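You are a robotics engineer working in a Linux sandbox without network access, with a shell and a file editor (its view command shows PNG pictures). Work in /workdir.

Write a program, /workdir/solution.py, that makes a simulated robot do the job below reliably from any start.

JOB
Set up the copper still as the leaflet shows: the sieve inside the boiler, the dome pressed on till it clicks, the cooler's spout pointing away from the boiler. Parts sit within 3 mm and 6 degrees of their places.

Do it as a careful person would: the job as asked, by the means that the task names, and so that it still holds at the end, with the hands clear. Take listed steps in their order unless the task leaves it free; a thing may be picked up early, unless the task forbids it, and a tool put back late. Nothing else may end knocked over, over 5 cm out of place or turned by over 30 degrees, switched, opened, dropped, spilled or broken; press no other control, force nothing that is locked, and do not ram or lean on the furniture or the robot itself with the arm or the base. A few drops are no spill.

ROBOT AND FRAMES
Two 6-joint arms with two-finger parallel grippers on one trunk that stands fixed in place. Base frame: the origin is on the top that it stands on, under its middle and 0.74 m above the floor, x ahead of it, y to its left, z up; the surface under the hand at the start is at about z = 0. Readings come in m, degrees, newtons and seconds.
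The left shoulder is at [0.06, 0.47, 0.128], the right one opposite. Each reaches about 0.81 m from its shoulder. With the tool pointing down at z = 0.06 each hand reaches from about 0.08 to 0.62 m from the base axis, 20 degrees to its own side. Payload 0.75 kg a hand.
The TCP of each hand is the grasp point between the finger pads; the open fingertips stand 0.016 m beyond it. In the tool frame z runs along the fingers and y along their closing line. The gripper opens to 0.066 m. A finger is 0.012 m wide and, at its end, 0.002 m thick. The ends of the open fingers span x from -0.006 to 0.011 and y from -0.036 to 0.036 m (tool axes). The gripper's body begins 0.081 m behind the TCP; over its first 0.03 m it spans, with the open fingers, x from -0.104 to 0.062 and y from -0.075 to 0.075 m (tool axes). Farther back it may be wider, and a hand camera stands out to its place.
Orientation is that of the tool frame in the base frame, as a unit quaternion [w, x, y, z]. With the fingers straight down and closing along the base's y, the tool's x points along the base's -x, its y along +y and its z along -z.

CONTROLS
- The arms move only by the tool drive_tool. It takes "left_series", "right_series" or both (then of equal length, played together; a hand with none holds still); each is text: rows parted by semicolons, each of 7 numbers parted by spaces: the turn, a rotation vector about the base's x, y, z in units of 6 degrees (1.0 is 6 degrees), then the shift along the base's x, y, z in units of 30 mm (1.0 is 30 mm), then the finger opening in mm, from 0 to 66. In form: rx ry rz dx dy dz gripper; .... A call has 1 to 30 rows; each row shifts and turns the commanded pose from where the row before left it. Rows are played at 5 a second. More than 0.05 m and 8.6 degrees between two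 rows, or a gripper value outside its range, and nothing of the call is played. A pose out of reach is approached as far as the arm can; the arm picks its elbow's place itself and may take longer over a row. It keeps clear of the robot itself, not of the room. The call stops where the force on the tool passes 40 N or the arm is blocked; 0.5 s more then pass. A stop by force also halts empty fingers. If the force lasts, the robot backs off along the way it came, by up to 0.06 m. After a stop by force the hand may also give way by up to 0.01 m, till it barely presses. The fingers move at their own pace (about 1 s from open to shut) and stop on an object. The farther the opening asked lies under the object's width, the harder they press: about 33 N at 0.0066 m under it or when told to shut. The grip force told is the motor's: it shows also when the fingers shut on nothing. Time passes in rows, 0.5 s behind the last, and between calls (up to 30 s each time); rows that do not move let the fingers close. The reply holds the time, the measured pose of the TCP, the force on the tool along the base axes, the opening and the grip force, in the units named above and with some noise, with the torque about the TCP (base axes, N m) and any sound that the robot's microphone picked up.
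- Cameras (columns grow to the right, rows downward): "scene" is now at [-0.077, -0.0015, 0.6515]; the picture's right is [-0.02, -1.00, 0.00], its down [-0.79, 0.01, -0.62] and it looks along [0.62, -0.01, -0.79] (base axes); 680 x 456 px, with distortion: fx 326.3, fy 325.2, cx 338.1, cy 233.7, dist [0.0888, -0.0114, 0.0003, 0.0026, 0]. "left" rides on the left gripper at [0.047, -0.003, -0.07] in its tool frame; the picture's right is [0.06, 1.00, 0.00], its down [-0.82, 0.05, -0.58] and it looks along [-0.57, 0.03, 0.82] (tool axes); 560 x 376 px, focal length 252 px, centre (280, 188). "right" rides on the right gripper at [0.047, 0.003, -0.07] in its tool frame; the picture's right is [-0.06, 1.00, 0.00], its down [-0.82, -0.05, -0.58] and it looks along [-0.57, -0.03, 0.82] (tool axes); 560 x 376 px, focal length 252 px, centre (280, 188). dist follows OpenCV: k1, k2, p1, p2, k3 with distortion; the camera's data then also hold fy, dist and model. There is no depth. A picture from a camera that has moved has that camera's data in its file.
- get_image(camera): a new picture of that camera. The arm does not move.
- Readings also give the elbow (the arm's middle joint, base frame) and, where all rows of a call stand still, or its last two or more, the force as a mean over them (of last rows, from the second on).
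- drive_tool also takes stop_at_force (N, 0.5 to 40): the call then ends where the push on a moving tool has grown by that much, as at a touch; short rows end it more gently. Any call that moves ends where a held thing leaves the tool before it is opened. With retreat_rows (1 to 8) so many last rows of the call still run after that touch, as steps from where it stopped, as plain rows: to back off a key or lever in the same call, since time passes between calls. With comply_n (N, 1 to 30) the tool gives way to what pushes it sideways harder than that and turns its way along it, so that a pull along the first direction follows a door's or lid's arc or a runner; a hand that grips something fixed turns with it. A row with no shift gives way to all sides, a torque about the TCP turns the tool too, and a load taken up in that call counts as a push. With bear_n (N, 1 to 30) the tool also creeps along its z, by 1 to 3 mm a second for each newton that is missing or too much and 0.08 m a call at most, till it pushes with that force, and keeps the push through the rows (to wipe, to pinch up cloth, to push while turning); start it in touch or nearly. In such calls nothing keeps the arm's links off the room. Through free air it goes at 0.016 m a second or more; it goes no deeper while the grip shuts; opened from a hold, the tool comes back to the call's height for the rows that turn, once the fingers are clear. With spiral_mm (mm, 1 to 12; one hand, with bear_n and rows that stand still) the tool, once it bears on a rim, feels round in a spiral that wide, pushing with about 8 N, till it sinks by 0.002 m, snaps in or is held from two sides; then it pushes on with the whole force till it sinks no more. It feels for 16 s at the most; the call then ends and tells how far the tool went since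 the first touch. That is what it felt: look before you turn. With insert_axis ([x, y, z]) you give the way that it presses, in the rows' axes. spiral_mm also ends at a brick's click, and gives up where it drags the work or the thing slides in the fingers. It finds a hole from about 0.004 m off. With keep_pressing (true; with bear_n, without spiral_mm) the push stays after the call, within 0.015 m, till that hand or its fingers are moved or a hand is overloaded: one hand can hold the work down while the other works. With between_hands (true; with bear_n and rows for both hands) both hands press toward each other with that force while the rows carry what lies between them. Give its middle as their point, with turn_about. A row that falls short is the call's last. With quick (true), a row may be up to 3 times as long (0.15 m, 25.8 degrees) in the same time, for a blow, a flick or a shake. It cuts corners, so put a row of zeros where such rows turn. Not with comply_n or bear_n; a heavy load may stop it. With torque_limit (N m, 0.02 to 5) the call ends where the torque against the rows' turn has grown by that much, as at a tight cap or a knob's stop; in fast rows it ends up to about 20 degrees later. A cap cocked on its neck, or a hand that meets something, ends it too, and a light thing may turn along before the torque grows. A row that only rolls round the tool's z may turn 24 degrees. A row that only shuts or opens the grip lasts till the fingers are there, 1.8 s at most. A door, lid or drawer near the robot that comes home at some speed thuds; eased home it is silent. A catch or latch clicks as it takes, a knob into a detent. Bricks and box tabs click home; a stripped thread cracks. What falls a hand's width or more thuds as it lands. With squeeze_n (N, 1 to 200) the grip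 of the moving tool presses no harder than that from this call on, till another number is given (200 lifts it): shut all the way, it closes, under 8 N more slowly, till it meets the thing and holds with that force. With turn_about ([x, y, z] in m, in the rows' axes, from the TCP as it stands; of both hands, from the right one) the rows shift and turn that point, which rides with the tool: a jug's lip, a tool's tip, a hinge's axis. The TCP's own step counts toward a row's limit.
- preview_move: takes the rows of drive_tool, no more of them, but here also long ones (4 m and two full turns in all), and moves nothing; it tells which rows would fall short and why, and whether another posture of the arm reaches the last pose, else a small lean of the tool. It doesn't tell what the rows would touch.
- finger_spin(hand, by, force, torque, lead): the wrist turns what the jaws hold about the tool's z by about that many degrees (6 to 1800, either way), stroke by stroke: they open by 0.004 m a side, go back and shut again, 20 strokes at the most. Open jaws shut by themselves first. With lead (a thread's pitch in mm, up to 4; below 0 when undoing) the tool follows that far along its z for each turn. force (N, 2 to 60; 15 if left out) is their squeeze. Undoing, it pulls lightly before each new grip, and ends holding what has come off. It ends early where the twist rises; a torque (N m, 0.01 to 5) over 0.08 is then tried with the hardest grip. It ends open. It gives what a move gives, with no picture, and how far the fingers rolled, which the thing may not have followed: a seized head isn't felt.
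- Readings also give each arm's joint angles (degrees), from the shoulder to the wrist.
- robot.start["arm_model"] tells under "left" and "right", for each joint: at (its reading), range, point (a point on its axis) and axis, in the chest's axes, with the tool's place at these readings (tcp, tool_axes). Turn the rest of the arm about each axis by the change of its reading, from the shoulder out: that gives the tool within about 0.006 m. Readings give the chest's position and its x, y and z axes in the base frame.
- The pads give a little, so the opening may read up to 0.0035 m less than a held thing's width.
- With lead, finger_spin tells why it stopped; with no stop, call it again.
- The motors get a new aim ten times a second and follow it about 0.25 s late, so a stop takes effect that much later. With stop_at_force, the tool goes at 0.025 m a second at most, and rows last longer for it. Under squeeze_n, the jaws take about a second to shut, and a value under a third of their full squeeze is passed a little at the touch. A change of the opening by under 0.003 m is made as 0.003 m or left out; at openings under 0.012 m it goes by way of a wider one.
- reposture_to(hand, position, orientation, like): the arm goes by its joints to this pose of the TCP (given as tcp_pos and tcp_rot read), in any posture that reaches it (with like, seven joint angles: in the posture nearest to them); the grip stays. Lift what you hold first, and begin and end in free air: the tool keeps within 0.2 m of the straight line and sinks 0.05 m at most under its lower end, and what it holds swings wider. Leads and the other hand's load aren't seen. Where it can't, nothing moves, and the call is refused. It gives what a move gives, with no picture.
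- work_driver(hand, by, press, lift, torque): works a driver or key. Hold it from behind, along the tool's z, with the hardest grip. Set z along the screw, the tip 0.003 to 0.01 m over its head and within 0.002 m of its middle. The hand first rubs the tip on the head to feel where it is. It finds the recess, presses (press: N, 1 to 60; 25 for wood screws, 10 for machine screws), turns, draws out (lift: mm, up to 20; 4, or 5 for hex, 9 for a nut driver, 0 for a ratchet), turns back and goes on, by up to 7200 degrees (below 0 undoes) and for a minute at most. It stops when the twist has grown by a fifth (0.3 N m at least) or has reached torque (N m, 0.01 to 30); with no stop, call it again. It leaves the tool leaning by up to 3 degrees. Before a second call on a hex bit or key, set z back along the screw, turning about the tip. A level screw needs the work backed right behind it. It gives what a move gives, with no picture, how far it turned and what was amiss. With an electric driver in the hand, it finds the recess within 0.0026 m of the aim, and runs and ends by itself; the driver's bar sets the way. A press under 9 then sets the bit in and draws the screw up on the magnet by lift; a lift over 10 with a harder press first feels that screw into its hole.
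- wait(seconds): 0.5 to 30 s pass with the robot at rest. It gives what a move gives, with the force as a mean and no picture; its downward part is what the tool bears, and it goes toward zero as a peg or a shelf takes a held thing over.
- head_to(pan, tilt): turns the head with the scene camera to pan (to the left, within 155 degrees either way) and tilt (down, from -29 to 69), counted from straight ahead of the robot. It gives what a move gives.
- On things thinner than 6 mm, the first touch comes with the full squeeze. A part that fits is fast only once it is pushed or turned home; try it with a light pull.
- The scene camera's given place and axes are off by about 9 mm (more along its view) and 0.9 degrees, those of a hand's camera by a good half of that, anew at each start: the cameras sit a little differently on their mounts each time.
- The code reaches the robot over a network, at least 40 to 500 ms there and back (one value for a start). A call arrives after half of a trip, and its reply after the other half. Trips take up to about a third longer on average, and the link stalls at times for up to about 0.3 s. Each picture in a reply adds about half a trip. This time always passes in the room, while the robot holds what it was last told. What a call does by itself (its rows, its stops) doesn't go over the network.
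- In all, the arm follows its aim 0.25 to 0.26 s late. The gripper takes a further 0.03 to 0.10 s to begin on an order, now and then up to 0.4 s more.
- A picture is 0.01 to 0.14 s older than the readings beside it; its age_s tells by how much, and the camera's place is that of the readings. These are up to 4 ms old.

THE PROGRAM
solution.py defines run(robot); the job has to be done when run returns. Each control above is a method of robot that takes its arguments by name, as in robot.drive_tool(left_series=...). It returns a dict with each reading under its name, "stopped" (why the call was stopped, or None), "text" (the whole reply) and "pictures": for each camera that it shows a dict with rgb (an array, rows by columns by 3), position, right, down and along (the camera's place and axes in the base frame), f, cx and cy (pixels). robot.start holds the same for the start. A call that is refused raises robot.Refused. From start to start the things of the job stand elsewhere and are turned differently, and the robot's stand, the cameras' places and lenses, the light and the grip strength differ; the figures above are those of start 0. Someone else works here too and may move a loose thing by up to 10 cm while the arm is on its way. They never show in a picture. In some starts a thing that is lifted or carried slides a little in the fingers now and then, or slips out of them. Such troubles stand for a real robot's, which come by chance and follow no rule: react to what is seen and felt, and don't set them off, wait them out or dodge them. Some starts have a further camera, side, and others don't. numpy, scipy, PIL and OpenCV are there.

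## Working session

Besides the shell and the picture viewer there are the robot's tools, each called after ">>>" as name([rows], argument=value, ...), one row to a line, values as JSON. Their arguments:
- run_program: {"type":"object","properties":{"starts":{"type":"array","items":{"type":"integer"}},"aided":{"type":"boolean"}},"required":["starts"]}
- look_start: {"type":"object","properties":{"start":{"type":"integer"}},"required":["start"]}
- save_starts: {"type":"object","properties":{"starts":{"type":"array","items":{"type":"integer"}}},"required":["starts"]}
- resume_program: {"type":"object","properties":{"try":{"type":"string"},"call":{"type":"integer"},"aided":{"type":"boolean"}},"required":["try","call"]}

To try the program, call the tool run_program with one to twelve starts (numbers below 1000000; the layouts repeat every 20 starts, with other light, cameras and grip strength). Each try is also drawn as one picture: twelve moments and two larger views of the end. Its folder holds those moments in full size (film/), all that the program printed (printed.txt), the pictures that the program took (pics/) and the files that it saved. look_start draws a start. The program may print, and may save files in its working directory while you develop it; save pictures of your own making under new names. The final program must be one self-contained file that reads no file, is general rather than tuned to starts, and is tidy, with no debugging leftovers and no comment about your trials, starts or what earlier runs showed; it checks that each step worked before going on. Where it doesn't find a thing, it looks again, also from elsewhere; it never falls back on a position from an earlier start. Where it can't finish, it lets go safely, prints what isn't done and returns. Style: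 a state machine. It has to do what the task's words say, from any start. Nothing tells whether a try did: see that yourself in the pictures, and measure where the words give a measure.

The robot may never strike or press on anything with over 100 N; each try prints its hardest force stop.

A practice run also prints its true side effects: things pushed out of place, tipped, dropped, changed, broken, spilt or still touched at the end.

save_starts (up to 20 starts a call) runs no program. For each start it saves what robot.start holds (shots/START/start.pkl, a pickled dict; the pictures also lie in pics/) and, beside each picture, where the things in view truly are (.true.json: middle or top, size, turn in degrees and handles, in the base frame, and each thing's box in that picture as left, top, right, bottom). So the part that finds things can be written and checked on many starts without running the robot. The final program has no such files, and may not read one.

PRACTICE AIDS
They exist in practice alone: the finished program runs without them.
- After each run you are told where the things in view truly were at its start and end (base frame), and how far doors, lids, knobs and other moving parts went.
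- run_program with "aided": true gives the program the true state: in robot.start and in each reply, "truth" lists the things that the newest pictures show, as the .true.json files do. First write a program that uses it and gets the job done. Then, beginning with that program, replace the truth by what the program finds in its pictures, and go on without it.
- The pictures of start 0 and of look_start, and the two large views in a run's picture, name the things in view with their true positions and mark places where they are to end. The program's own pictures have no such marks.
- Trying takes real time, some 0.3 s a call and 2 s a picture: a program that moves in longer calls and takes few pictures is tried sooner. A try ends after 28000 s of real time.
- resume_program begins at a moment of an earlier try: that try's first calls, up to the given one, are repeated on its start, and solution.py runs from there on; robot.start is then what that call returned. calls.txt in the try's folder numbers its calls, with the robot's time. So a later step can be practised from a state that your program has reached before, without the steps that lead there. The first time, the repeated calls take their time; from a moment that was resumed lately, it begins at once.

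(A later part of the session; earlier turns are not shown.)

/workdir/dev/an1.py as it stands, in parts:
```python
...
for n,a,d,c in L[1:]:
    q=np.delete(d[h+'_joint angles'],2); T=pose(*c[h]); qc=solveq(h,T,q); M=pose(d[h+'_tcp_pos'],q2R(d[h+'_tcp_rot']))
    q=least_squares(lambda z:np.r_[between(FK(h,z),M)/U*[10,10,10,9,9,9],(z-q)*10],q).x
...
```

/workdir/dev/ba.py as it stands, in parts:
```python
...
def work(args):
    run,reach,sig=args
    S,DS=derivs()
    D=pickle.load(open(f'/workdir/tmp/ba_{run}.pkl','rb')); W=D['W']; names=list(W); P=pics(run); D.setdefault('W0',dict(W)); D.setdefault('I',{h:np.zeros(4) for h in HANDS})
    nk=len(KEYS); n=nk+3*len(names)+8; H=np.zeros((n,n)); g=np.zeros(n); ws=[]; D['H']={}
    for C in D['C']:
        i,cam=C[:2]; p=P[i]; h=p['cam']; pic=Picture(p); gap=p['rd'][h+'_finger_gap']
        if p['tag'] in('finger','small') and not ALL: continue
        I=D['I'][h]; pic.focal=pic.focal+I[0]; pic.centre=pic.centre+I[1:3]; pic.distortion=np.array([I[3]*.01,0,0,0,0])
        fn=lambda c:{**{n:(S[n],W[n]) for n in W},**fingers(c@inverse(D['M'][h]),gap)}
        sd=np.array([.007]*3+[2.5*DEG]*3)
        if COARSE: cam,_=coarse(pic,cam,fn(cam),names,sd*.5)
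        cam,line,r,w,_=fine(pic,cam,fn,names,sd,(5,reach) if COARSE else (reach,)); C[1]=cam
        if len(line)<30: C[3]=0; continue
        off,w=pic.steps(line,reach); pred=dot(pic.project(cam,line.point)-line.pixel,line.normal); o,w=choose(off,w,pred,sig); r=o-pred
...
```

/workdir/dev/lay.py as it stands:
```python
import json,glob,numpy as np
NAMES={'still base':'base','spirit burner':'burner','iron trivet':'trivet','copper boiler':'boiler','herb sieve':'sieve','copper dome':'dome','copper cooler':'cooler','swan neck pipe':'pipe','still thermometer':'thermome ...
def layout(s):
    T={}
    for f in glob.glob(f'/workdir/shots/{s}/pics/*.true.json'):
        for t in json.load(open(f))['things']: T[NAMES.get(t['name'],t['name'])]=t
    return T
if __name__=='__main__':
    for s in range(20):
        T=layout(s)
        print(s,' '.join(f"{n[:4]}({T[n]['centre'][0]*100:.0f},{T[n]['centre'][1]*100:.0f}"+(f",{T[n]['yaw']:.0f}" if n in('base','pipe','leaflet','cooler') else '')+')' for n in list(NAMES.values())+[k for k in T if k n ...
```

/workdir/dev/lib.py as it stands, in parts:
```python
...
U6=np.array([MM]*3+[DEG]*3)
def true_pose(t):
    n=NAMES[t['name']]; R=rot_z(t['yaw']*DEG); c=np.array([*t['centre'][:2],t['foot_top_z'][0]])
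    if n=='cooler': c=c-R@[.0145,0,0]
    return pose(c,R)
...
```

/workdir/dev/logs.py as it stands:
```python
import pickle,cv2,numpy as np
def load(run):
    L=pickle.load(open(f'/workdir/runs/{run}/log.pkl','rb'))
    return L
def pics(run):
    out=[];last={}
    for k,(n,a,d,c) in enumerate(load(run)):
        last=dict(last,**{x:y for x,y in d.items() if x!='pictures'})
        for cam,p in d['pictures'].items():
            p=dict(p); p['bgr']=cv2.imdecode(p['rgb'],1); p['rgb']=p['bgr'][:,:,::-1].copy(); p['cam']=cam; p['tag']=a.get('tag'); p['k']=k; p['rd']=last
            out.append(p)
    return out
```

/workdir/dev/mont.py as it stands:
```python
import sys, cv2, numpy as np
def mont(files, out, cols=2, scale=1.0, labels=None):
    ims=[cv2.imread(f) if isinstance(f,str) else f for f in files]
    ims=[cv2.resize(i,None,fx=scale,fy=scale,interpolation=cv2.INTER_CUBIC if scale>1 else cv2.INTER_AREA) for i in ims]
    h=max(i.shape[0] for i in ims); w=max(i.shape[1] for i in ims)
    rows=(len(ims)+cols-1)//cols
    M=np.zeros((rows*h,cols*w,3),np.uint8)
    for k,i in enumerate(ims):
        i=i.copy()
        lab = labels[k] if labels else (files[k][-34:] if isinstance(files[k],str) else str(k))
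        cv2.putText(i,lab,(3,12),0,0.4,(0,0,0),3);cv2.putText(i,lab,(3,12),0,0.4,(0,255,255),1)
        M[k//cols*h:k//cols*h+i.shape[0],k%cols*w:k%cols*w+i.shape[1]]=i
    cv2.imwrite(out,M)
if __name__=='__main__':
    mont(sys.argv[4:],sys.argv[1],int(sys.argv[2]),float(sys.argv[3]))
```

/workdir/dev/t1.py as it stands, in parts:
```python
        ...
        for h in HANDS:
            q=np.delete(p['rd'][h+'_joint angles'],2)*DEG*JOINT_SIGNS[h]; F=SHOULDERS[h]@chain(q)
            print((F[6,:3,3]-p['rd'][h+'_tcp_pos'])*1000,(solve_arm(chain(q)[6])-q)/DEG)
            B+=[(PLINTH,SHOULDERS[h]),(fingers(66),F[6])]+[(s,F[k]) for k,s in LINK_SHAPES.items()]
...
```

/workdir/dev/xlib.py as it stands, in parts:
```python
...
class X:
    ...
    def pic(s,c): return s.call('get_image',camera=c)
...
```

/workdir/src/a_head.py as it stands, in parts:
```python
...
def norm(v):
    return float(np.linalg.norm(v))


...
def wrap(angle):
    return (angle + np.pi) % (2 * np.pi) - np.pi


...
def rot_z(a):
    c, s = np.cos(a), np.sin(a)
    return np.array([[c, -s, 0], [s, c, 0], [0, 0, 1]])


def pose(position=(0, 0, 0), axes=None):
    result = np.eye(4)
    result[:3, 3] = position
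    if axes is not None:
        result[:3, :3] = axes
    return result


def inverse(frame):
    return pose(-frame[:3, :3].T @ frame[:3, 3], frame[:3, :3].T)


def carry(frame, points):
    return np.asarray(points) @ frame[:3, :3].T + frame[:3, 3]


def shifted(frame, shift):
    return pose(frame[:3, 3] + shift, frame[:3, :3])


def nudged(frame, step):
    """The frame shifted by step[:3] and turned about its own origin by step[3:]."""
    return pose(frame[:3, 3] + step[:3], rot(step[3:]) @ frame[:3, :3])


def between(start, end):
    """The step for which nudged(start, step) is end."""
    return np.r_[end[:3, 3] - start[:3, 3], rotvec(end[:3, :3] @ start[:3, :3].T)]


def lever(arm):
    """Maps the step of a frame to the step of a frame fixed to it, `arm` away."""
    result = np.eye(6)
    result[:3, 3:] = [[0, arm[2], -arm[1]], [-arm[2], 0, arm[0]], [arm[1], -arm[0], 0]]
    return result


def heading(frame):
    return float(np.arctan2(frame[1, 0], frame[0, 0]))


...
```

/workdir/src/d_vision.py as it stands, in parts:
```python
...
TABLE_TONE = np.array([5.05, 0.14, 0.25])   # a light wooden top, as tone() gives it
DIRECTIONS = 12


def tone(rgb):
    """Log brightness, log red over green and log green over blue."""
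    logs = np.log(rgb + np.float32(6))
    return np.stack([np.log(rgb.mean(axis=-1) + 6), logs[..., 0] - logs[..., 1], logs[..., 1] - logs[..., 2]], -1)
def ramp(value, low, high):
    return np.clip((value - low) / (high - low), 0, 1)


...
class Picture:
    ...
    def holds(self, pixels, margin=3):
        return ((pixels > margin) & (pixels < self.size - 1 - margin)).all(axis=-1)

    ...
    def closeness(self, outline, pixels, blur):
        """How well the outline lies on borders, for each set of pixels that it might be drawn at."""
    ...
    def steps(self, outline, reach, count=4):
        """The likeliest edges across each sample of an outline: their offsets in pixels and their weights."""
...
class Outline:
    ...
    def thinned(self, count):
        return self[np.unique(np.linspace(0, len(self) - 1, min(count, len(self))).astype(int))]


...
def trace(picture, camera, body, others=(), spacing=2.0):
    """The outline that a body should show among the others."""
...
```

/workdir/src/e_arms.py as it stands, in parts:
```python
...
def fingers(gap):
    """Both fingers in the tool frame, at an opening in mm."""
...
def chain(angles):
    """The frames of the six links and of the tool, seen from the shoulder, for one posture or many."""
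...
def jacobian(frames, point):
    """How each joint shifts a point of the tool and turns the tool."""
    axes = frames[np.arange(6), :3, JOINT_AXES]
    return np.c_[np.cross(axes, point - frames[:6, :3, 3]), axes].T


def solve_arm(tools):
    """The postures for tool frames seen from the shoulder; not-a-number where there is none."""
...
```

View /workdir/tmp/m.png

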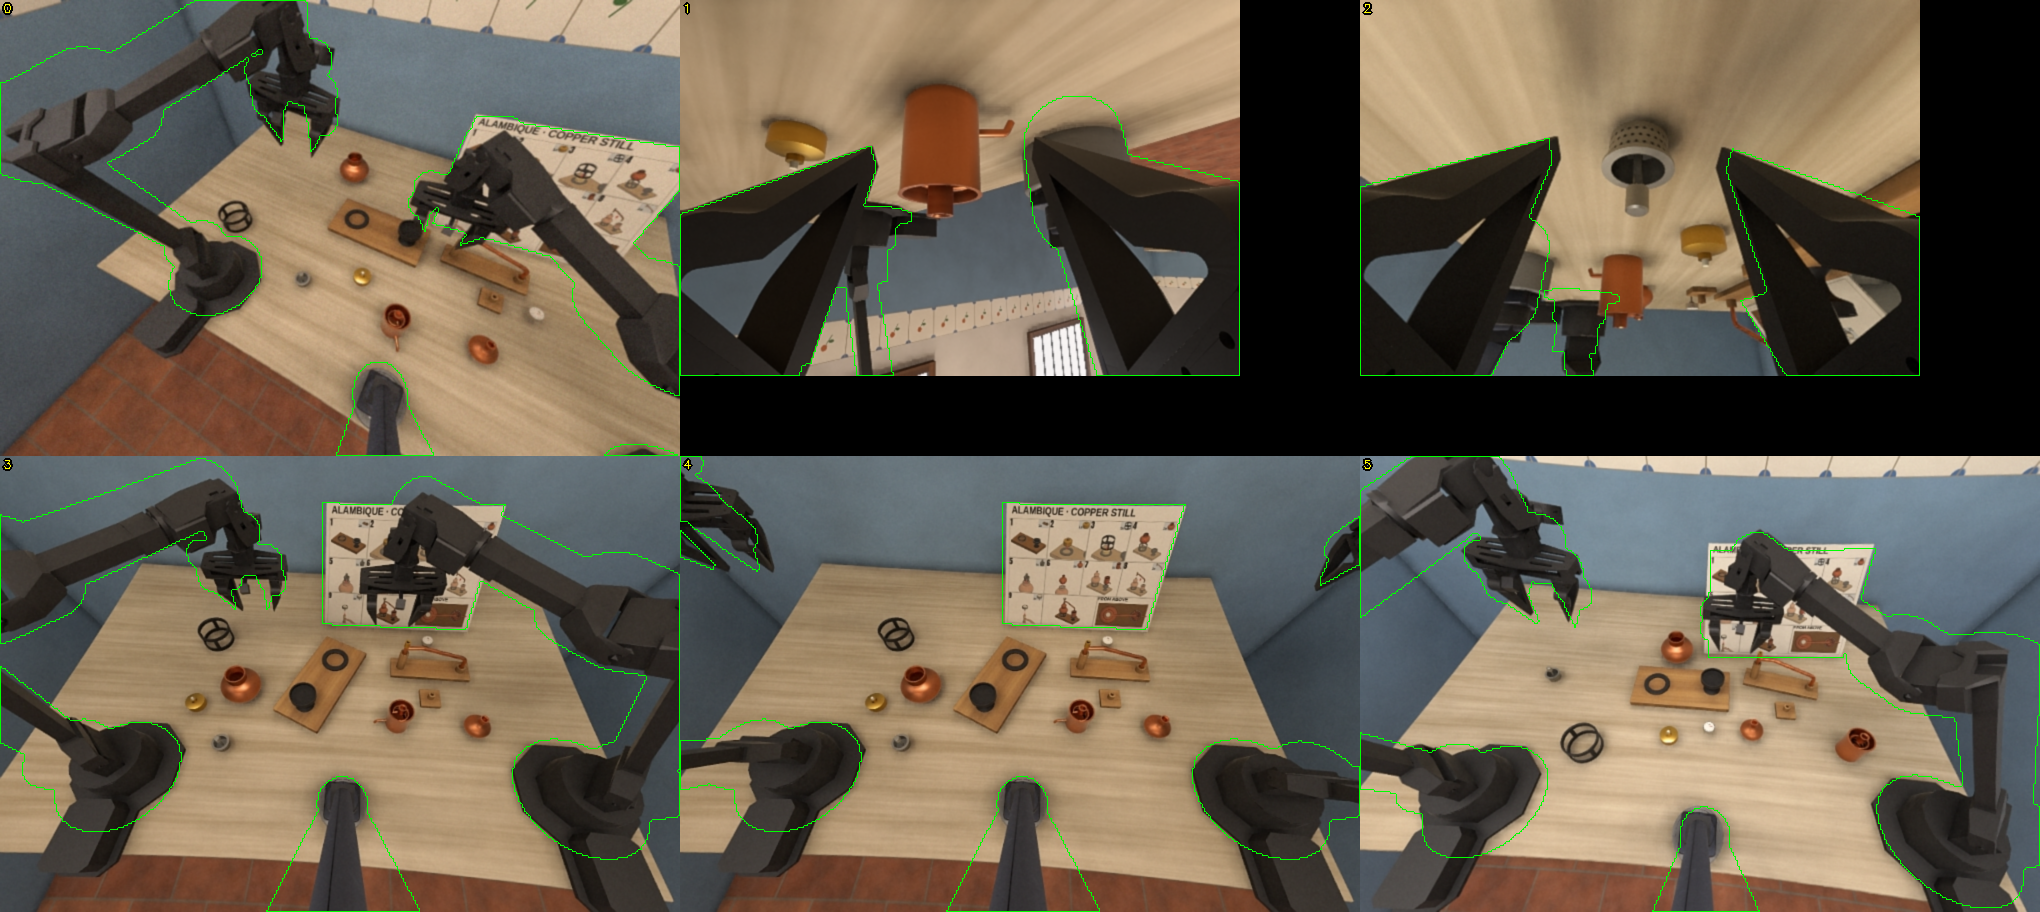

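```bash
cd /workdir && cat >> src/d_vision.py <<'E'


class Fit(NamedTuple):
    frame: np.ndarray
    information: np.ndarray     # about a step of the frame
    quality: float              # the share of the outline that lies on edges
    length: int                 # outline samples in view


def seek(picture, line, origin, doubt):
    """The step of a body, within a covariance, that lays its outline best on the picture's borders."""
    values, vectors = np.linalg.eigh(doubt)
    root = vectors * np.sqrt(np.abs(values))
    flow = np.concatenate([line.flow, np.cross((line.point - origin)[:, None], line.flow)], axis=2) @ root
    _, sizes, ways = np.linalg.svd(flow.reshape(-1, 6) / np.sqrt(len(line)), full_matrices=False)
    if sizes[0] < 1.2:
        return np.zeros(6)
    flow, chance = (flow.reshape(-1, 6) @ ways.T).astype(np.float32), np.random.default_rng(0)
    guesses = chance.normal(size=(int(np.clip(100 * np.prod(np.maximum(sizes / 2, 1)), 200, 2500)), 6))
    guesses[0] = 0
    for blur in np.geomspace(max(2, sizes[0] / 4), 1.3, 3 + int(np.log2(sizes[0]))):
        pixels = line.pixel.astype(np.float32) + (guesses.astype(np.float32) @ flow.T).reshape(len(guesses), -1, 2)
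        score = picture.closeness(line, pixels, blur) - 0.003 * dot(guesses, guesses)
        best = guesses[np.argsort(-score)[:15]]
        guesses = np.r_[best, np.repeat(best, 20, axis=0) + chance.normal(size=(300, 6)) * np.minimum(0.5, 0.6 * blur / sizes)]
    return root @ ((best[0] * (sizes > 0.5)) @ ways)


def fit(picture, camera, body, others, doubt):
    """Lays a body's outline on the picture's edges; doubt is the covariance of its frame as the camera sees it."""
    shape, start = body
    frame, prior = start, np.diag(np.full(7, 1 / SWELL_DOUBT ** 2))
    prior[:6, :6] = np.linalg.inv(doubt)
    line = trace(picture, camera, body, others)
    if line.border.sum() >= SHORTEST:
        frame = nudged(start, seek(picture, line[line.border].thinned(120), start[:3, 3], doubt))
    for reach in (5, 3, 3, 3):
        if frame is not start:
            line = trace(picture, camera, (shape, frame), others)
        if len(line) < SHORTEST:
            return Fit(start, np.zeros((6, 6)), 0.0, len(line))
        places, weights = picture.steps(line, reach)
        slopes = np.c_[line.pull, np.cross(line.point - frame[:3, 3], line.pull), line.border]
        so_far, step = np.r_[between(start, frame), -SWELL], np.r_[np.zeros(6), SWELL]
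        for width in np.geomspace(0.6 * reach, 1, 6):
            share = weights / (1 + ((places - (slopes @ step)[:, None]) / width) ** 2) ** 2
            place, weight = np.take_along_axis(places, share.argmax(axis=1)[:, None], 1)[:, 0], share.max(axis=1)
            weighted = slopes.T * weight / EDGE_DOUBT ** 2
            step = np.linalg.solve(weighted @ slopes + prior, weighted @ place - prior @ so_far)
        frame = nudged(frame, step[:6])
        if np.abs(slopes[:, :6] @ step[:6]).max() < 0.7:
            break
    full = weighted @ slopes
    information = full[:6, :6] - np.outer(full[:6, 6], full[:6, 6]) / (full[6, 6] + prior[6, 6])
    return Fit(frame, information, float(np.average(ramp(weight, 0.04, 0.25), weights=0.3 + line.border)), len(line))


def search(picture, camera, shape, stances, others, count=4):
    """The best fits of a shape anywhere within the arms' reach, in one of the stances (its frames at x = y = 0)."""
    eye, height = camera[:3, 3], np.mean([carry(stance, shape.middle)[2] for stance in stances])
    distances, seeds = picture.distances(shape.solids[0].material), []
    for corner in itertools.product(*(range(0, size, TILE) for size in picture.size)):
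        slope = -picture.rays(camera, np.add(corner, TILE / 2))[0, 2]
        if slope < 0.2 or eye[2] < height + 0.05:
            continue
        radius = shape.radius * picture.focal[0] * slope / (eye[2] - height)
        stride = int(np.clip(radius / 8, 2, 8))
        pixels = np.mgrid[:TILE:stride, :TILE:stride].reshape(2, -1).T + corner
        pixels = pixels[picture.holds(pixels)]
        pixels = pixels[(distances[:, pixels[:, 1], pixels[:, 0]] < 1.2 * radius).mean(axis=0) > 0.55]
        if not len(pixels):
            continue
        rays = picture.rays(camera, pixels)
        spots = eye + rays * ((height - eye[2]) / rays[:, 2:])
        spots = spots[(spots[:, 0] > -0.05) & (np.hypot(spots[:, 0], spots[:, 1]) < 0.95)] * [1, 1, 0]
        for stance in stances if len(spots) else ():
            centre = spots.mean(axis=0)
            frame = shifted(stance, centre - carry(stance, shape.middle) * [1, 1, 0])
            line = trace(picture, camera, (shape, frame), spacing=max(2, radius / 7))
            line = line[line.border].thinned(60)
            if len(line) >= SHORTEST:
                score = picture.closeness(line, line.pixel + np.einsum("nij,mj->mni", line.flow, spots - centre), stride)
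                seeds.append((score.max(), shifted(frame, spots[score.argmax()] - centre)))
    seeds.sort(key=lambda seed: -seed[0])
    doubt = np.diag(np.r_[shape.radius / 12, shape.radius / 12, 2 * MM, 0.5 * DEG, 0.5 * DEG, 8 * DEG] ** 2)
    tried, fits = [], []
    for score, frame in seeds:
        if len(tried) < 3 * count and score > 0.3 and sum(norm(between(frame, other)[:3]) < shape.radius for other in tried) < 3:
            tried.append(frame)
            fits.append(fit(picture, camera, (shape, frame), others, doubt))
    return sorted(fits, key=lambda found: -found.quality)
E
python - <<'E'
s=open('/workdir/src/d_vision.py').read()
s=s.replace("DIRECTIONS = 12\n","""DIRECTIONS = 12
TILE = 48           # pixels within which a thing looks much the same
SHORTEST = 12       # samples of an outline that are worth fitting
EDGE_DOUBT = 0.5    # pixels
SWELL, SWELL_DOUBT = -0.2, 0.25     # pixels by which blur shifts a thing's border outward
""")
open('/workdir/src/d_vision.py','w').write(s)
E
cat > dev/t2.py <<'E'
from lib import *
YAWS=dict(leaflet=np.arange(-135,-44,10),base=np.arange(0,360,15),rest=np.arange(0,360,15),stand=[0,22,45,67],trivet=[0,22,45,67],cooler=np.arange(0,360,20),pipe=np.arange(0,360,15))
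for run in sys.argv[1:]:
    P=[p for p in logs.pics(run) if p['cam']=='scene']; p=P[1]; pic=Picture(p)
    T={NAMES[t['name']]:true_pose(t) for t in p['rd']['truth']}
    B=[(MAST,pose())]+[(PLINTH,SHOULDERS[h]) for h in HANDS]
    print(run)
    for n,S in SHAPES.items():
        t=time.time()
        F=search(pic,pic.told,S,[pose((0,0,.014*(n=='pipe')),rot_z(y*DEG)) for y in YAWS.get(n,[0])],B)
        out=[]
        for f in F:
            d={m:norm(T[m][:2,3]-f.frame[:2,3]) - 0.005*(m==n) for m in T}; m=min(d,key=d.get)
            o=(m[:4] if d[m]<.04 else '?')+(f'/{wrap(heading(f.frame)-heading(T[n]))/DEG:.0f}' if m==n and n in YAWS else '')
            if o not in [x.split(':')[0] for x in out]: out.append(o+f':{f.quality:.2f}x{f.length}')
        print(f'  {n:12s}{time.time()-t:.1f}s',' '.join(out[:5]))
E
cd dev && export OMP_NUM_THREADS=1 OPENBLAS_NUM_THREADS=1 && python t2.py 005_start3 005_start7 005_start26
```

```text
005_start3
  leaflet     2.1s ?:0.87x284 dome:0.13x440 triv:0.12x507
  base        4.2s base/-1:0.99x290 ?:0.39x298
  rest        3.2s rest/-1:0.92x168 rest/178:0.77x163 ?:0.53x153 base:0.49x159 ?/-94:0.35x127
  stand       0.4s stan/89:0.92x62 ?:0.75x48 burn:0.51x63
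  burner      0.1s burn:0.97x61 ?:0.40x41
  trivet      1.2s triv/89:0.96x259 triv/111:0.87x259 ?:0.31x42
  boiler      0.2s boil:0.97x110 ?:0.28x116 cool:0.22x161
  sieve       0.3s ?:0.65x28 siev:0.55x89 ther:0.51x80 triv:0.47x104
  dome        0.1s dome:0.95x81 cool:0.71x92 ?:0.68x73 boil:0.46x71
  cooler      2.0s cool/-21:0.90x167 cool/-1:0.89x167 cool/39:0.88x162 boil:0.50x118 dome:0.40x141
  pipe        2.8s pipe/-1:0.88x133 pipe/154:0.65x140 ?/92:0.53x80 ?/76:0.47x92 ?:0.39x118
  thermometer 0.2s ther:0.90x45 ?:0.69x42 boil:0.66x43 triv:0.58x46
005_start7
  leaflet     2.2s ?:0.95x306 base:0.21x382
  base        4.7s base/-1:0.99x348 base/179:0.57x338 ?:0.22x283 pipe:0.18x331 ther:0.16x308
  rest        3.4s rest/-0:0.88x173 rest/179:0.74x167 ?:0.51x180 ?/170:0.35x171 ?/166:0.30x177
  stand       0.4s stan/88:0.95x72 ?:0.77x53 triv:0.35x72
  burner      0.1s burn:0.93x63 ?:0.35x57 boil:0.32x62
  trivet      1.4s triv/89:0.94x231 triv/39:0.83x220 ?:0.28x147
  boiler      0.2s boil:0.99x145 cool:0.28x157 pipe:0.25x136 ?:0.25x129
  sieve       0.3s siev:0.76x104 ?:0.64x90 triv:0.51x95
  dome        0.2s dome:0.96x94 cool:0.88x85 boil:0.70x83 ?:0.66x78
  cooler      1.9s cool/-115:0.87x154 cool/-95:0.87x159 cool/-135:0.87x157 boil:0.46x151 dome:0.46x172
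  pipe        3.2s pipe/0:0.86x149 pipe/156:0.57x151 ?:0.48x109 ther:0.28x121 stan:0.27x157
  thermometer 0.2s ther:0.78x42 siev:0.70x50 ?:0.69x44
005_start26
  leaflet     2.3s ?:0.91x401
  base        4.6s base/0:1.00x277 base/-180:0.54x293 ?:0.24x295 pipe:0.18x330
  rest        3.4s pipe:0.87x172 ?:0.48x148 base:0.48x149
  stand       0.4s ?:0.94x69 burn:0.58x49
  burner      0.1s burn:0.83x47 ?:0.22x52
  trivet      1.3s triv/0:0.92x179 triv/-43:0.81x181 ?:0.27x198
  boiler      0.2s boil:0.95x126 ?:0.26x123 cool:0.26x163
  sieve       0.3s ther:0.69x83 triv:0.55x82 ?:0.42x78
  dome        0.2s dome:0.93x78 ?:0.80x82 boil:0.40x81
  cooler      2.2s cool/176:0.86x168 cool/-164:0.85x165 cool/156:0.85x169 dome:0.51x135 boil:0.48x139
  pipe        3.3s pipe/0:0.83x144 pipe/153:0.58x153 ?/70:0.37x100 dome:0.34x129 ?:0.31x161
  thermometer 0.2s ther:0.92x41 triv:0.59x40 ?:0.53x43
```

```bash
cd /workdir && cat > src/f_belief.py <<'E'


# ---------------------------------------------------------------- what is believed

def doubts(shift, turn):
    """The covariance of a frame's step, from deviations in mm and degrees (one for all axes, or three)."""
    return np.diag(np.r_[np.broadcast_to(shift, 3) * MM, np.broadcast_to(turn, 3) * DEG] ** 2)


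JOINT_DOUBT = np.diag((np.array([0.8, 0.5, 0.6, 2.2, 1.8, 3.0]) * DEG) ** 2)
SHOULDER_DOUBT = doubts((5, 2, 1.5), 0.25)
FLEX_DOUBT = doubts(0.3, 0.06)      # what is left of an arm's error; it fades as the posture changes
MOUNT_DOUBT = doubts(5, 0.4)
HEAD_DOUBT = doubts((7, 7, 12), 0.7)
SHAPE_DOUBT = doubts(0.1, 0.1)      # what one fit can't tell, however long its outline
GOOD_FIT = 0.5


class Belief:
    """A tree of frames (arms, cameras and things) with one covariance over all their errors."""

    def __init__(self):
        self.parent, self.local, self.slot, self.first_doubt = {}, {}, {}, {}
        self.covariance = np.zeros((0, 0))
        self.offset = {hand: np.zeros(6) for hand in HANDS}
        self.reading = {hand: PARKED for hand in HANDS}
        self.opening = {hand: WIDE_OPEN for hand in HANDS}
        for hand in HANDS:
            self.put(hand + " shoulder", None, SHOULDERS[hand], SHOULDER_DOUBT)
            self.put(hand + " joints", hand + " shoulder", pose(), JOINT_DOUBT)
            self.put(hand, hand + " joints", pose(), FLEX_DOUBT)
            self.put(hand + " camera", hand, pose(), MOUNT_DOUBT)
        self.put("head", None, pose(), doubts(0, 0))
        self.put("scene camera", "head", pose(), HEAD_DOUBT)

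    def put(self, name, parent, local, doubt):
        """Sets a frame anew, as seen from its parent."""
        if name not in self.slot:
            self.slot[name] = slice(len(self.covariance), len(self.covariance) + 6)
            self.covariance = np.pad(self.covariance, (0, 6))
        slot = self.slot[name]
        self.parent[name], self.local[name], self.first_doubt[name] = parent, local, doubt
        self.covariance[slot], self.covariance[:, slot] = 0, 0
        self.loosen(name, doubt)

    def loosen(self, name, doubt):
        self.covariance[self.slot[name], self.slot[name]] += doubt

    def start_over(self):
        """Keeps the estimates, but is as unsure of them as at first."""
        for name in self.local:
            self.put(name, self.parent[name], self.local[name], self.first_doubt[name])

    def forget(self, name):
        for child in [child for child in self.things() if self.parent[child] == name]:
            self.forget(child)
        del self.local[name], self.parent[name]

    def things(self):
        return [name for name in SHAPES if name in self.local]

    def angles(self, hand):
        return self.reading[hand] + self.offset[hand]

    def frame(self, name):
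        if name is None:
            return pose()
        local = chain(self.angles(name.split()[0]))[6] if name.endswith("joints") else self.local[name]
        return self.frame(self.parent[name]) @ local

    def sway(self, name, point):
        """How the errors shift a point that is fixed to a frame, and turn the frame."""
        if name is None:
            return np.zeros((6, len(self.covariance)))
        result, above = self.sway(self.parent[name], point), self.frame(self.parent[name])
        if name.endswith("joints"):
            result[:, self.slot[name]] = jacobian(above @ chain(self.angles(name.split()[0])), point)
        else:
            result[:, self.slot[name]] = lever(point - carry(above, self.local[name][:3, 3])) @ np.kron(np.eye(2), above[:3, :3])
        return result

    def sway_between(self, name, other):
        origin = self.frame(name)[:3, 3]
        return self.sway(name, origin) - self.sway(other, origin)

    def attach(self, name, parent):
        """From now on the thing goes along with another parent."""
        change, above = np.eye(len(self.covariance)), self.frame(parent)
        change[self.slot[name]] = np.kron(np.eye(2), above[:3, :3].T) @ self.sway_between(name, parent)
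        self.covariance = change @ self.covariance @ change.T
        self.local[name], self.parent[name] = inverse(above) @ self.frame(name), parent

    def read_arm(self, hand, reading, opening):
        kept, slot = np.exp(-norm(reading - self.reading[hand]) / (60 * DEG)), self.slot[hand]
        self.local[hand] = nudged(pose(), kept * between(pose(), self.local[hand]))
        self.covariance[slot] *= kept
        self.covariance[:, slot] *= kept
        self.loosen(hand, (1 - kept ** 2) * FLEX_DOUBT)
        self.reading[hand], self.opening[hand] = reading, opening

    def correct(self, step):
        for name in self.local:
            if name.endswith("joints"):
                self.offset[name.split()[0]] = self.offset[name.split()[0]] + step[self.slot[name]]
            else:
                self.local[name] = nudged(self.local[name], step[self.slot[name]])

    def doubt_between(self, name, other):
        sway = self.sway_between(name, other)
        return sway @ self.covariance @ sway.T + SHAPE_DOUBT

    def learn(self, name, other, frame, information):
        """Takes in that a thing is best thought at this frame while the other stays where it is now."""
        before = self.doubt_between(name, other)
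        gain = np.linalg.solve(before, self.sway_between(name, other) @ self.covariance).T
        seen = inverse(self.frame(other)) @ frame
        step = between(self.frame(name), frame)
        left_over = SHAPE_DOUBT @ np.linalg.solve(before, step)
        for _ in range(3):
            self.correct(gain @ step)
            step = between(self.frame(name), self.frame(other) @ seen) - left_over
        self.covariance -= gain @ (before - np.linalg.inv(np.linalg.inv(before) + information)) @ gain.T
        self.covariance = (self.covariance + self.covariance.T) / 2

    def arm_bodies(self, hand, angles=None, opening=None):
        """The shapes of an arm with their frames, as it is or in one or many other postures."""
        frames = self.frame(hand + " shoulder") @ chain(self.angles(hand) if angles is None else angles)
        gap = round((self.opening[hand] if opening is None else opening) / MM, 1)
        shapes = [*LINK_SHAPES.items(), (6, fingers(gap))]
        return [(shape, frames[..., link, :, :]) for link, shape in shapes]

    def bodies(self, *but):
        """Everything solid that is known, but for the named things and arms."""
        found = [(SHAPES[name], self.frame(name)) for name in self.things() if name not in but] + [(MAST, pose())]
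        for hand in HANDS:
            if hand not in but:
                found += [(PLINTH, SHOULDERS[hand]), *self.arm_bodies(hand)]
        return found

    def in_sight(self, camera, *but):
        """The bodies that may hide something from a camera."""
        return self.bodies(camera, *but) + (self.arm_bodies(camera)[-1:] if camera in HANDS else [])

    def measure(self, picture, camera, name):
        """Fits a thing, or a hand's own fingers, to a picture and learns from it if it fits well."""
        shape = self.arm_bodies(name)[-1][0] if name in HANDS else SHAPES[name]
        others = self.bodies(name) if name in HANDS else self.in_sight(camera, name)
        camera += " camera"
        found = fit(picture, self.frame(camera), (shape, self.frame(name)), others, self.doubt_between(name, camera))
        if found.quality > GOOD_FIT:
            self.learn(name, camera, found.frame, found.information)
        return found

    def solve(self, hand, tools):
        return solve_arm(inverse(self.frame(hand + " shoulder")) @ tools @ inverse(self.local[hand]))

    def tool(self, hand, angles):
        return self.frame(hand + " shoulder") @ chain(angles)[..., 6, :, :] @ self.local[hand]
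E
cat > dev/t3.py <<'E'
from lib import *
def readq(h,rd,tool=None):
    q=np.delete(rd[h+'_joint angles'],2)*DEG*JOINT_SIGNS[h]
    if tool is None: tool=pose(rd[h+'_tcp_pos'],Rotation.from_quat(np.roll(rd[h+'_tcp_rot'],-1)).as_matrix())
    F=SHOULDERS[h]@chain(q); J=jacobian(F,F[6,:3,3]); w=np.r_[[1/(.03*MM)]*3,[1/(.03*DEG)]*3]
    return q+np.linalg.lstsq(np.r_[J*w[:,None],np.eye(6)/(.03*DEG)],np.r_[between(F[6],tool)*w,np.zeros(6)],rcond=None)[0],tool
for run in sys.argv[1:]:
    P=logs.pics(run); B=Belief(); T={}
    for n,a,d,c in logs.load(run):
        for t in d.get('truth',[]): T[NAMES[t['name']]]=true_pose(t)
    rng=np.random.default_rng(1)
    for n in T: B.put(n,None,shifted(T[n],rng.normal(size=3)*[.003,.003,0]),doubts((15,15,.3),(.1,.1,3)))
    cnt={h:0 for h in HANDS}; t0=time.time()
    for p in P:
        c=p['cam']; pic=Picture(p)
        for h in HANDS:
            q,tool=readq(h,p['rd']); B.read_arm(h,q,p['rd'][h+'_finger_gap'])
            if p['k']==0 and c==h: B.local[h+' camera']=inverse(tool)@pic.told
        if c=='scene': B.local['head']=pic.told
        if p['tag'] in('finger','small') or (p['k']==0 and c=='scene'): continue
        if c!='scene':
            cnt[c]+=1
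            if cnt[c]>8: continue
        out=[]
        for n in ([c] if c in HANDS else [])+([n for n in B.things() if n!='leaflet'] if p['k'] else []):
            f0=B.frame(n); S=B.doubt_between(n,c+' camera'); f=B.measure(pic,c,n); e=between(f0,f.frame)
            if f.length>=12: out.append(f'{n[:4]} {f.quality:.2f}x{f.length} {norm(e[:3])*1000:.1f}/{np.sqrt(e@np.linalg.solve(S,e)):.1f}')
        print(c[0],'|'.join(out))
    print(time.time()-t0,{h:B.offset[h]/DEG for h in HANDS}); print({n:(between(T[n],B.frame(n))/U6)[[0,1,2,5]].round(1).tolist() for n in T})
E
cd dev && export OMP_NUM_THREADS=1 OPENBLAS_NUM_THREADS=1 && python t3.py 005_start3
```

```text
r righ 1.00x261 7.2/1.6
l left 0.98x253 6.2/1.8
s base 0.99x291 9.6/1.4|rest 0.85x159 2.2/0.5|stan 0.95x63 11.0/0.7|burn 0.97x60 4.1/0.3|triv 0.96x256 3.5/0.7|boil 0.96x110 1.1/0.1|siev 0.56x91 5.9/0.4|dome 0.97x83 9.3/0.6|cool 0.90x161 5.7/0.8|pipe 0.95x123 0.9/0.1|ther 0.95x41 3.4/0.2
l left 0.98x254 0.1/0.7|base 0.99x372 12.6/1.9|rest 0.88x203 1.2/1.7|boil 0.93x262 1.3/1.8|pipe 0.82x71 0.5/1.2
l left 0.96x244 0.0/0.3|base 0.99x585 8.3/3.4|rest 0.82x167 1.3/2.2|stan 0.63x27 0.2/0.6|burn 0.93x85 0.4/0.8|triv 0.99x75 0.4/1.0|boil 1.00x36 0.4/0.7|dome 0.95x105 0.5/1.1|cool 0.94x48 0.5/0.8|pipe 0.90x114 0.2/0.9|ther 0.47x64 1.1/2.0
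l left 0.97x230 0.0/0.9|base 0.99x638 1.0/2.6|rest 0.87x72 0.3/0.7|stan 0.86x31 0.4/1.0|burn 0.75x96 1.0/2.8|boil 1.00x56 0.2/0.9|dome 0.95x136 0.4/1.3|cool 0.88x71 0.1/0.5|pipe 0.42x44 0.0/0.3|ther 0.74x81 2.4/4.2
l left 0.99x254 0.0/1.1|base 0.99x483 0.5/1.6|rest 0.85x191 0.3/0.8|stan 0.96x95 0.0/0.2|burn 0.73x121 0.7/3.0|boil 0.94x142 0.2/1.6|dome 0.95x133 0.1/0.6|cool 0.89x172 0.4/1.4|pipe 0.90x89 0.2/0.8|ther 0.75x87 0.2/1.0
l left 0.98x254 0.0/1.0|base 0.99x427 0.6/1.7|rest 0.84x176 0.2/1.0|stan 0.51x22 0.1/0.4|burn 0.94x102 0.3/1.1|triv 0.90x98 0.2/0.9|dome 0.95x104 0.1/0.4|cool 0.85x67 0.1/0.4|pipe 0.94x134 0.0/0.4|ther 0.68x70 0.4/1.6
l left 0.95x234 0.0/1.1|base 0.89x630 0.5/1.8|rest 0.93x137 0.6/1.7|burn 0.90x100 0.3/1.0|triv 0.88x77 0.3/1.0|boil 1.00x87 0.2/1.1|dome 0.90x77 0.1/0.6|pipe 0.00x13 0.1/0.3|ther 0.71x76 0.3/1.2
l left 0.96x254 0.0/0.8|base 1.00x523 0.5/2.0|rest 0.94x19 0.4/1.2|burn 0.78x24 0.1/0.4|triv 0.89x76 0.6/2.1|boil 0.94x216 0.4/1.9
r righ 0.98x226 0.1/0.5|base 0.99x579 9.9/1.6|rest 0.92x48 0.0/0.1|burn 0.86x37 0.3/1.3|boil 0.95x229 0.3/1.1|siev 0.58x150 0.9/1.3|dome 1.00x66 0.7/2.5|ther 0.82x110 0.4/2.1
r righ 0.99x200 0.1/0.5|base 0.98x601 2.3/3.1|rest 1.00x73 0.9/2.3|stan 0.74x75 0.2/0.5|burn 0.93x89 0.5/2.0|triv 0.98x224 0.9/2.3|boil 0.96x200 0.4/1.5|siev 0.52x116 0.5/1.4|dome 0.99x81 0.2/0.9|ther 0.75x60 0.2/0.9
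r righ 0.98x261 0.1/0.6|base 1.00x608 1.2/1.5|rest 0.87x144 0.3/1.0|boil 0.95x118 0.1/0.5|dome 0.96x202 0.5/2.6|pipe 0.94x161 0.3/0.9|ther 0.81x111 0.3/1.5
r righ 0.99x207 0.1/0.7|base 0.96x647 0.5/1.6|rest 0.49x12 0.2/0.7|burn 0.81x108 0.3/1.5|triv 0.99x431 0.1/1.1|boil 0.98x144 0.1/1.4|dome 0.97x145 0.1/0.6|ther 0.86x80 0.5/3.0
r righ 1.00x259 0.0/0.9|base 0.94x651 0.3/1.3|rest 0.89x262 0.5/1.9|stan 1.00x25 0.3/1.6|burn 0.89x119 0.3/1.3|boil 0.99x92 0.4/1.8|siev 0.39x92 0.4/1.1|pipe 0.95x98 0.2/1.3|ther 0.87x97 0.2/1.1
r righ 0.98x241 0.0/0.9|base 0.99x657 0.3/2.4|rest 0.79x142 0.2/1.0|burn 0.94x107 0.4/1.8|triv 0.88x164 0.1/0.6|boil 1.00x90 0.2/1.2|dome 0.96x140 0.2/1.1|pipe 0.93x152 0.1/0.6|ther 0.73x79 0.1/0.5
r righ 0.97x250 0.0/0.6|base 0.97x591 0.3/0.7|rest 0.82x104 0.2/0.9|boil 0.94x159 0.1/0.5|dome 0.99x54 0.1/0.7|pipe 0.96x143 0.2/0.9|ther 0.95x135 0.1/0.8
s base 1.00x312 0.8/1.2|rest 0.87x193 0.2/0.6|stan 0.92x79 0.1/0.3|burn 0.97x61 0.2/0.7|triv 0.96x228 0.2/0.9|boil 0.97x113 0.2/0.8|siev 0.43x79 0.1/0.3|dome 0.95x91 0.1/0.4|cool 0.89x195 0.2/0.7|pipe 0.97x145 0.1/0.6|ther 0.83x46 0.1/0.5
s base 1.00x333 0.3/1.2|rest 0.80x146 0.0/0.3|stan 0.95x63 0.1/0.5|burn 0.98x68 0.1/0.8|triv 0.96x332 0.2/1.0|boil 0.95x124 0.1/0.4|siev 0.65x120 0.1/0.5|dome 0.98x81 0.1/0.4|cool 0.93x146 0.1/0.4|pipe 0.95x107 0.1/0.9|ther 0.83x48 0.1/0.5
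s base 0.99x280 0.3/1.0|rest 0.85x156 0.1/0.3|stan 0.93x61 0.1/0.4|burn 0.97x57 0.1/0.6|triv 0.96x252 0.1/0.5|boil 0.96x128 0.2/0.8|siev 0.59x102 0.1/0.3|dome 0.96x75 0.1/0.4|cool 0.88x158 0.1/0.5|pipe 0.93x123 0.0/0.3|ther 0.84x42 0.1/0.7
3.70906925201416 {'left': array([-1.03, -0.13, -0.65,  3.31,  1.1 ,  2.8 ]), 'right': array([-0.83, -0.2 ,  0.02,  2.3 ,  0.36,  0.64])}
{'base': [1.6, 0.2, -0.1, 0.0], 'burner': [0.9, 0.4, 0.1, -0.1], 'trivet': [1.0, 0.6, -0.4, -0.2], 'boiler': [2.0, 0.2, 0.0, -0.1], 'sieve': [2.1, 0.9, 0.0, -0.0], 'cooler': [2.3, -0.2, 0.1, 1.2], 'pipe': [2.0, -0.5, -0.1, -0.3], 'thermometer': [1.2, -0.1, 0.7, 0.0], 'dome': [1.7, -0.4, -0.3, 0.1], 'rest': [2.0, -0.5, -0.0, -0.4], 'stand': [1.5, -0.1, -0.1, -0.0], 'leaflet': [6.1, 1.9, 0.0, 0.0]}
```

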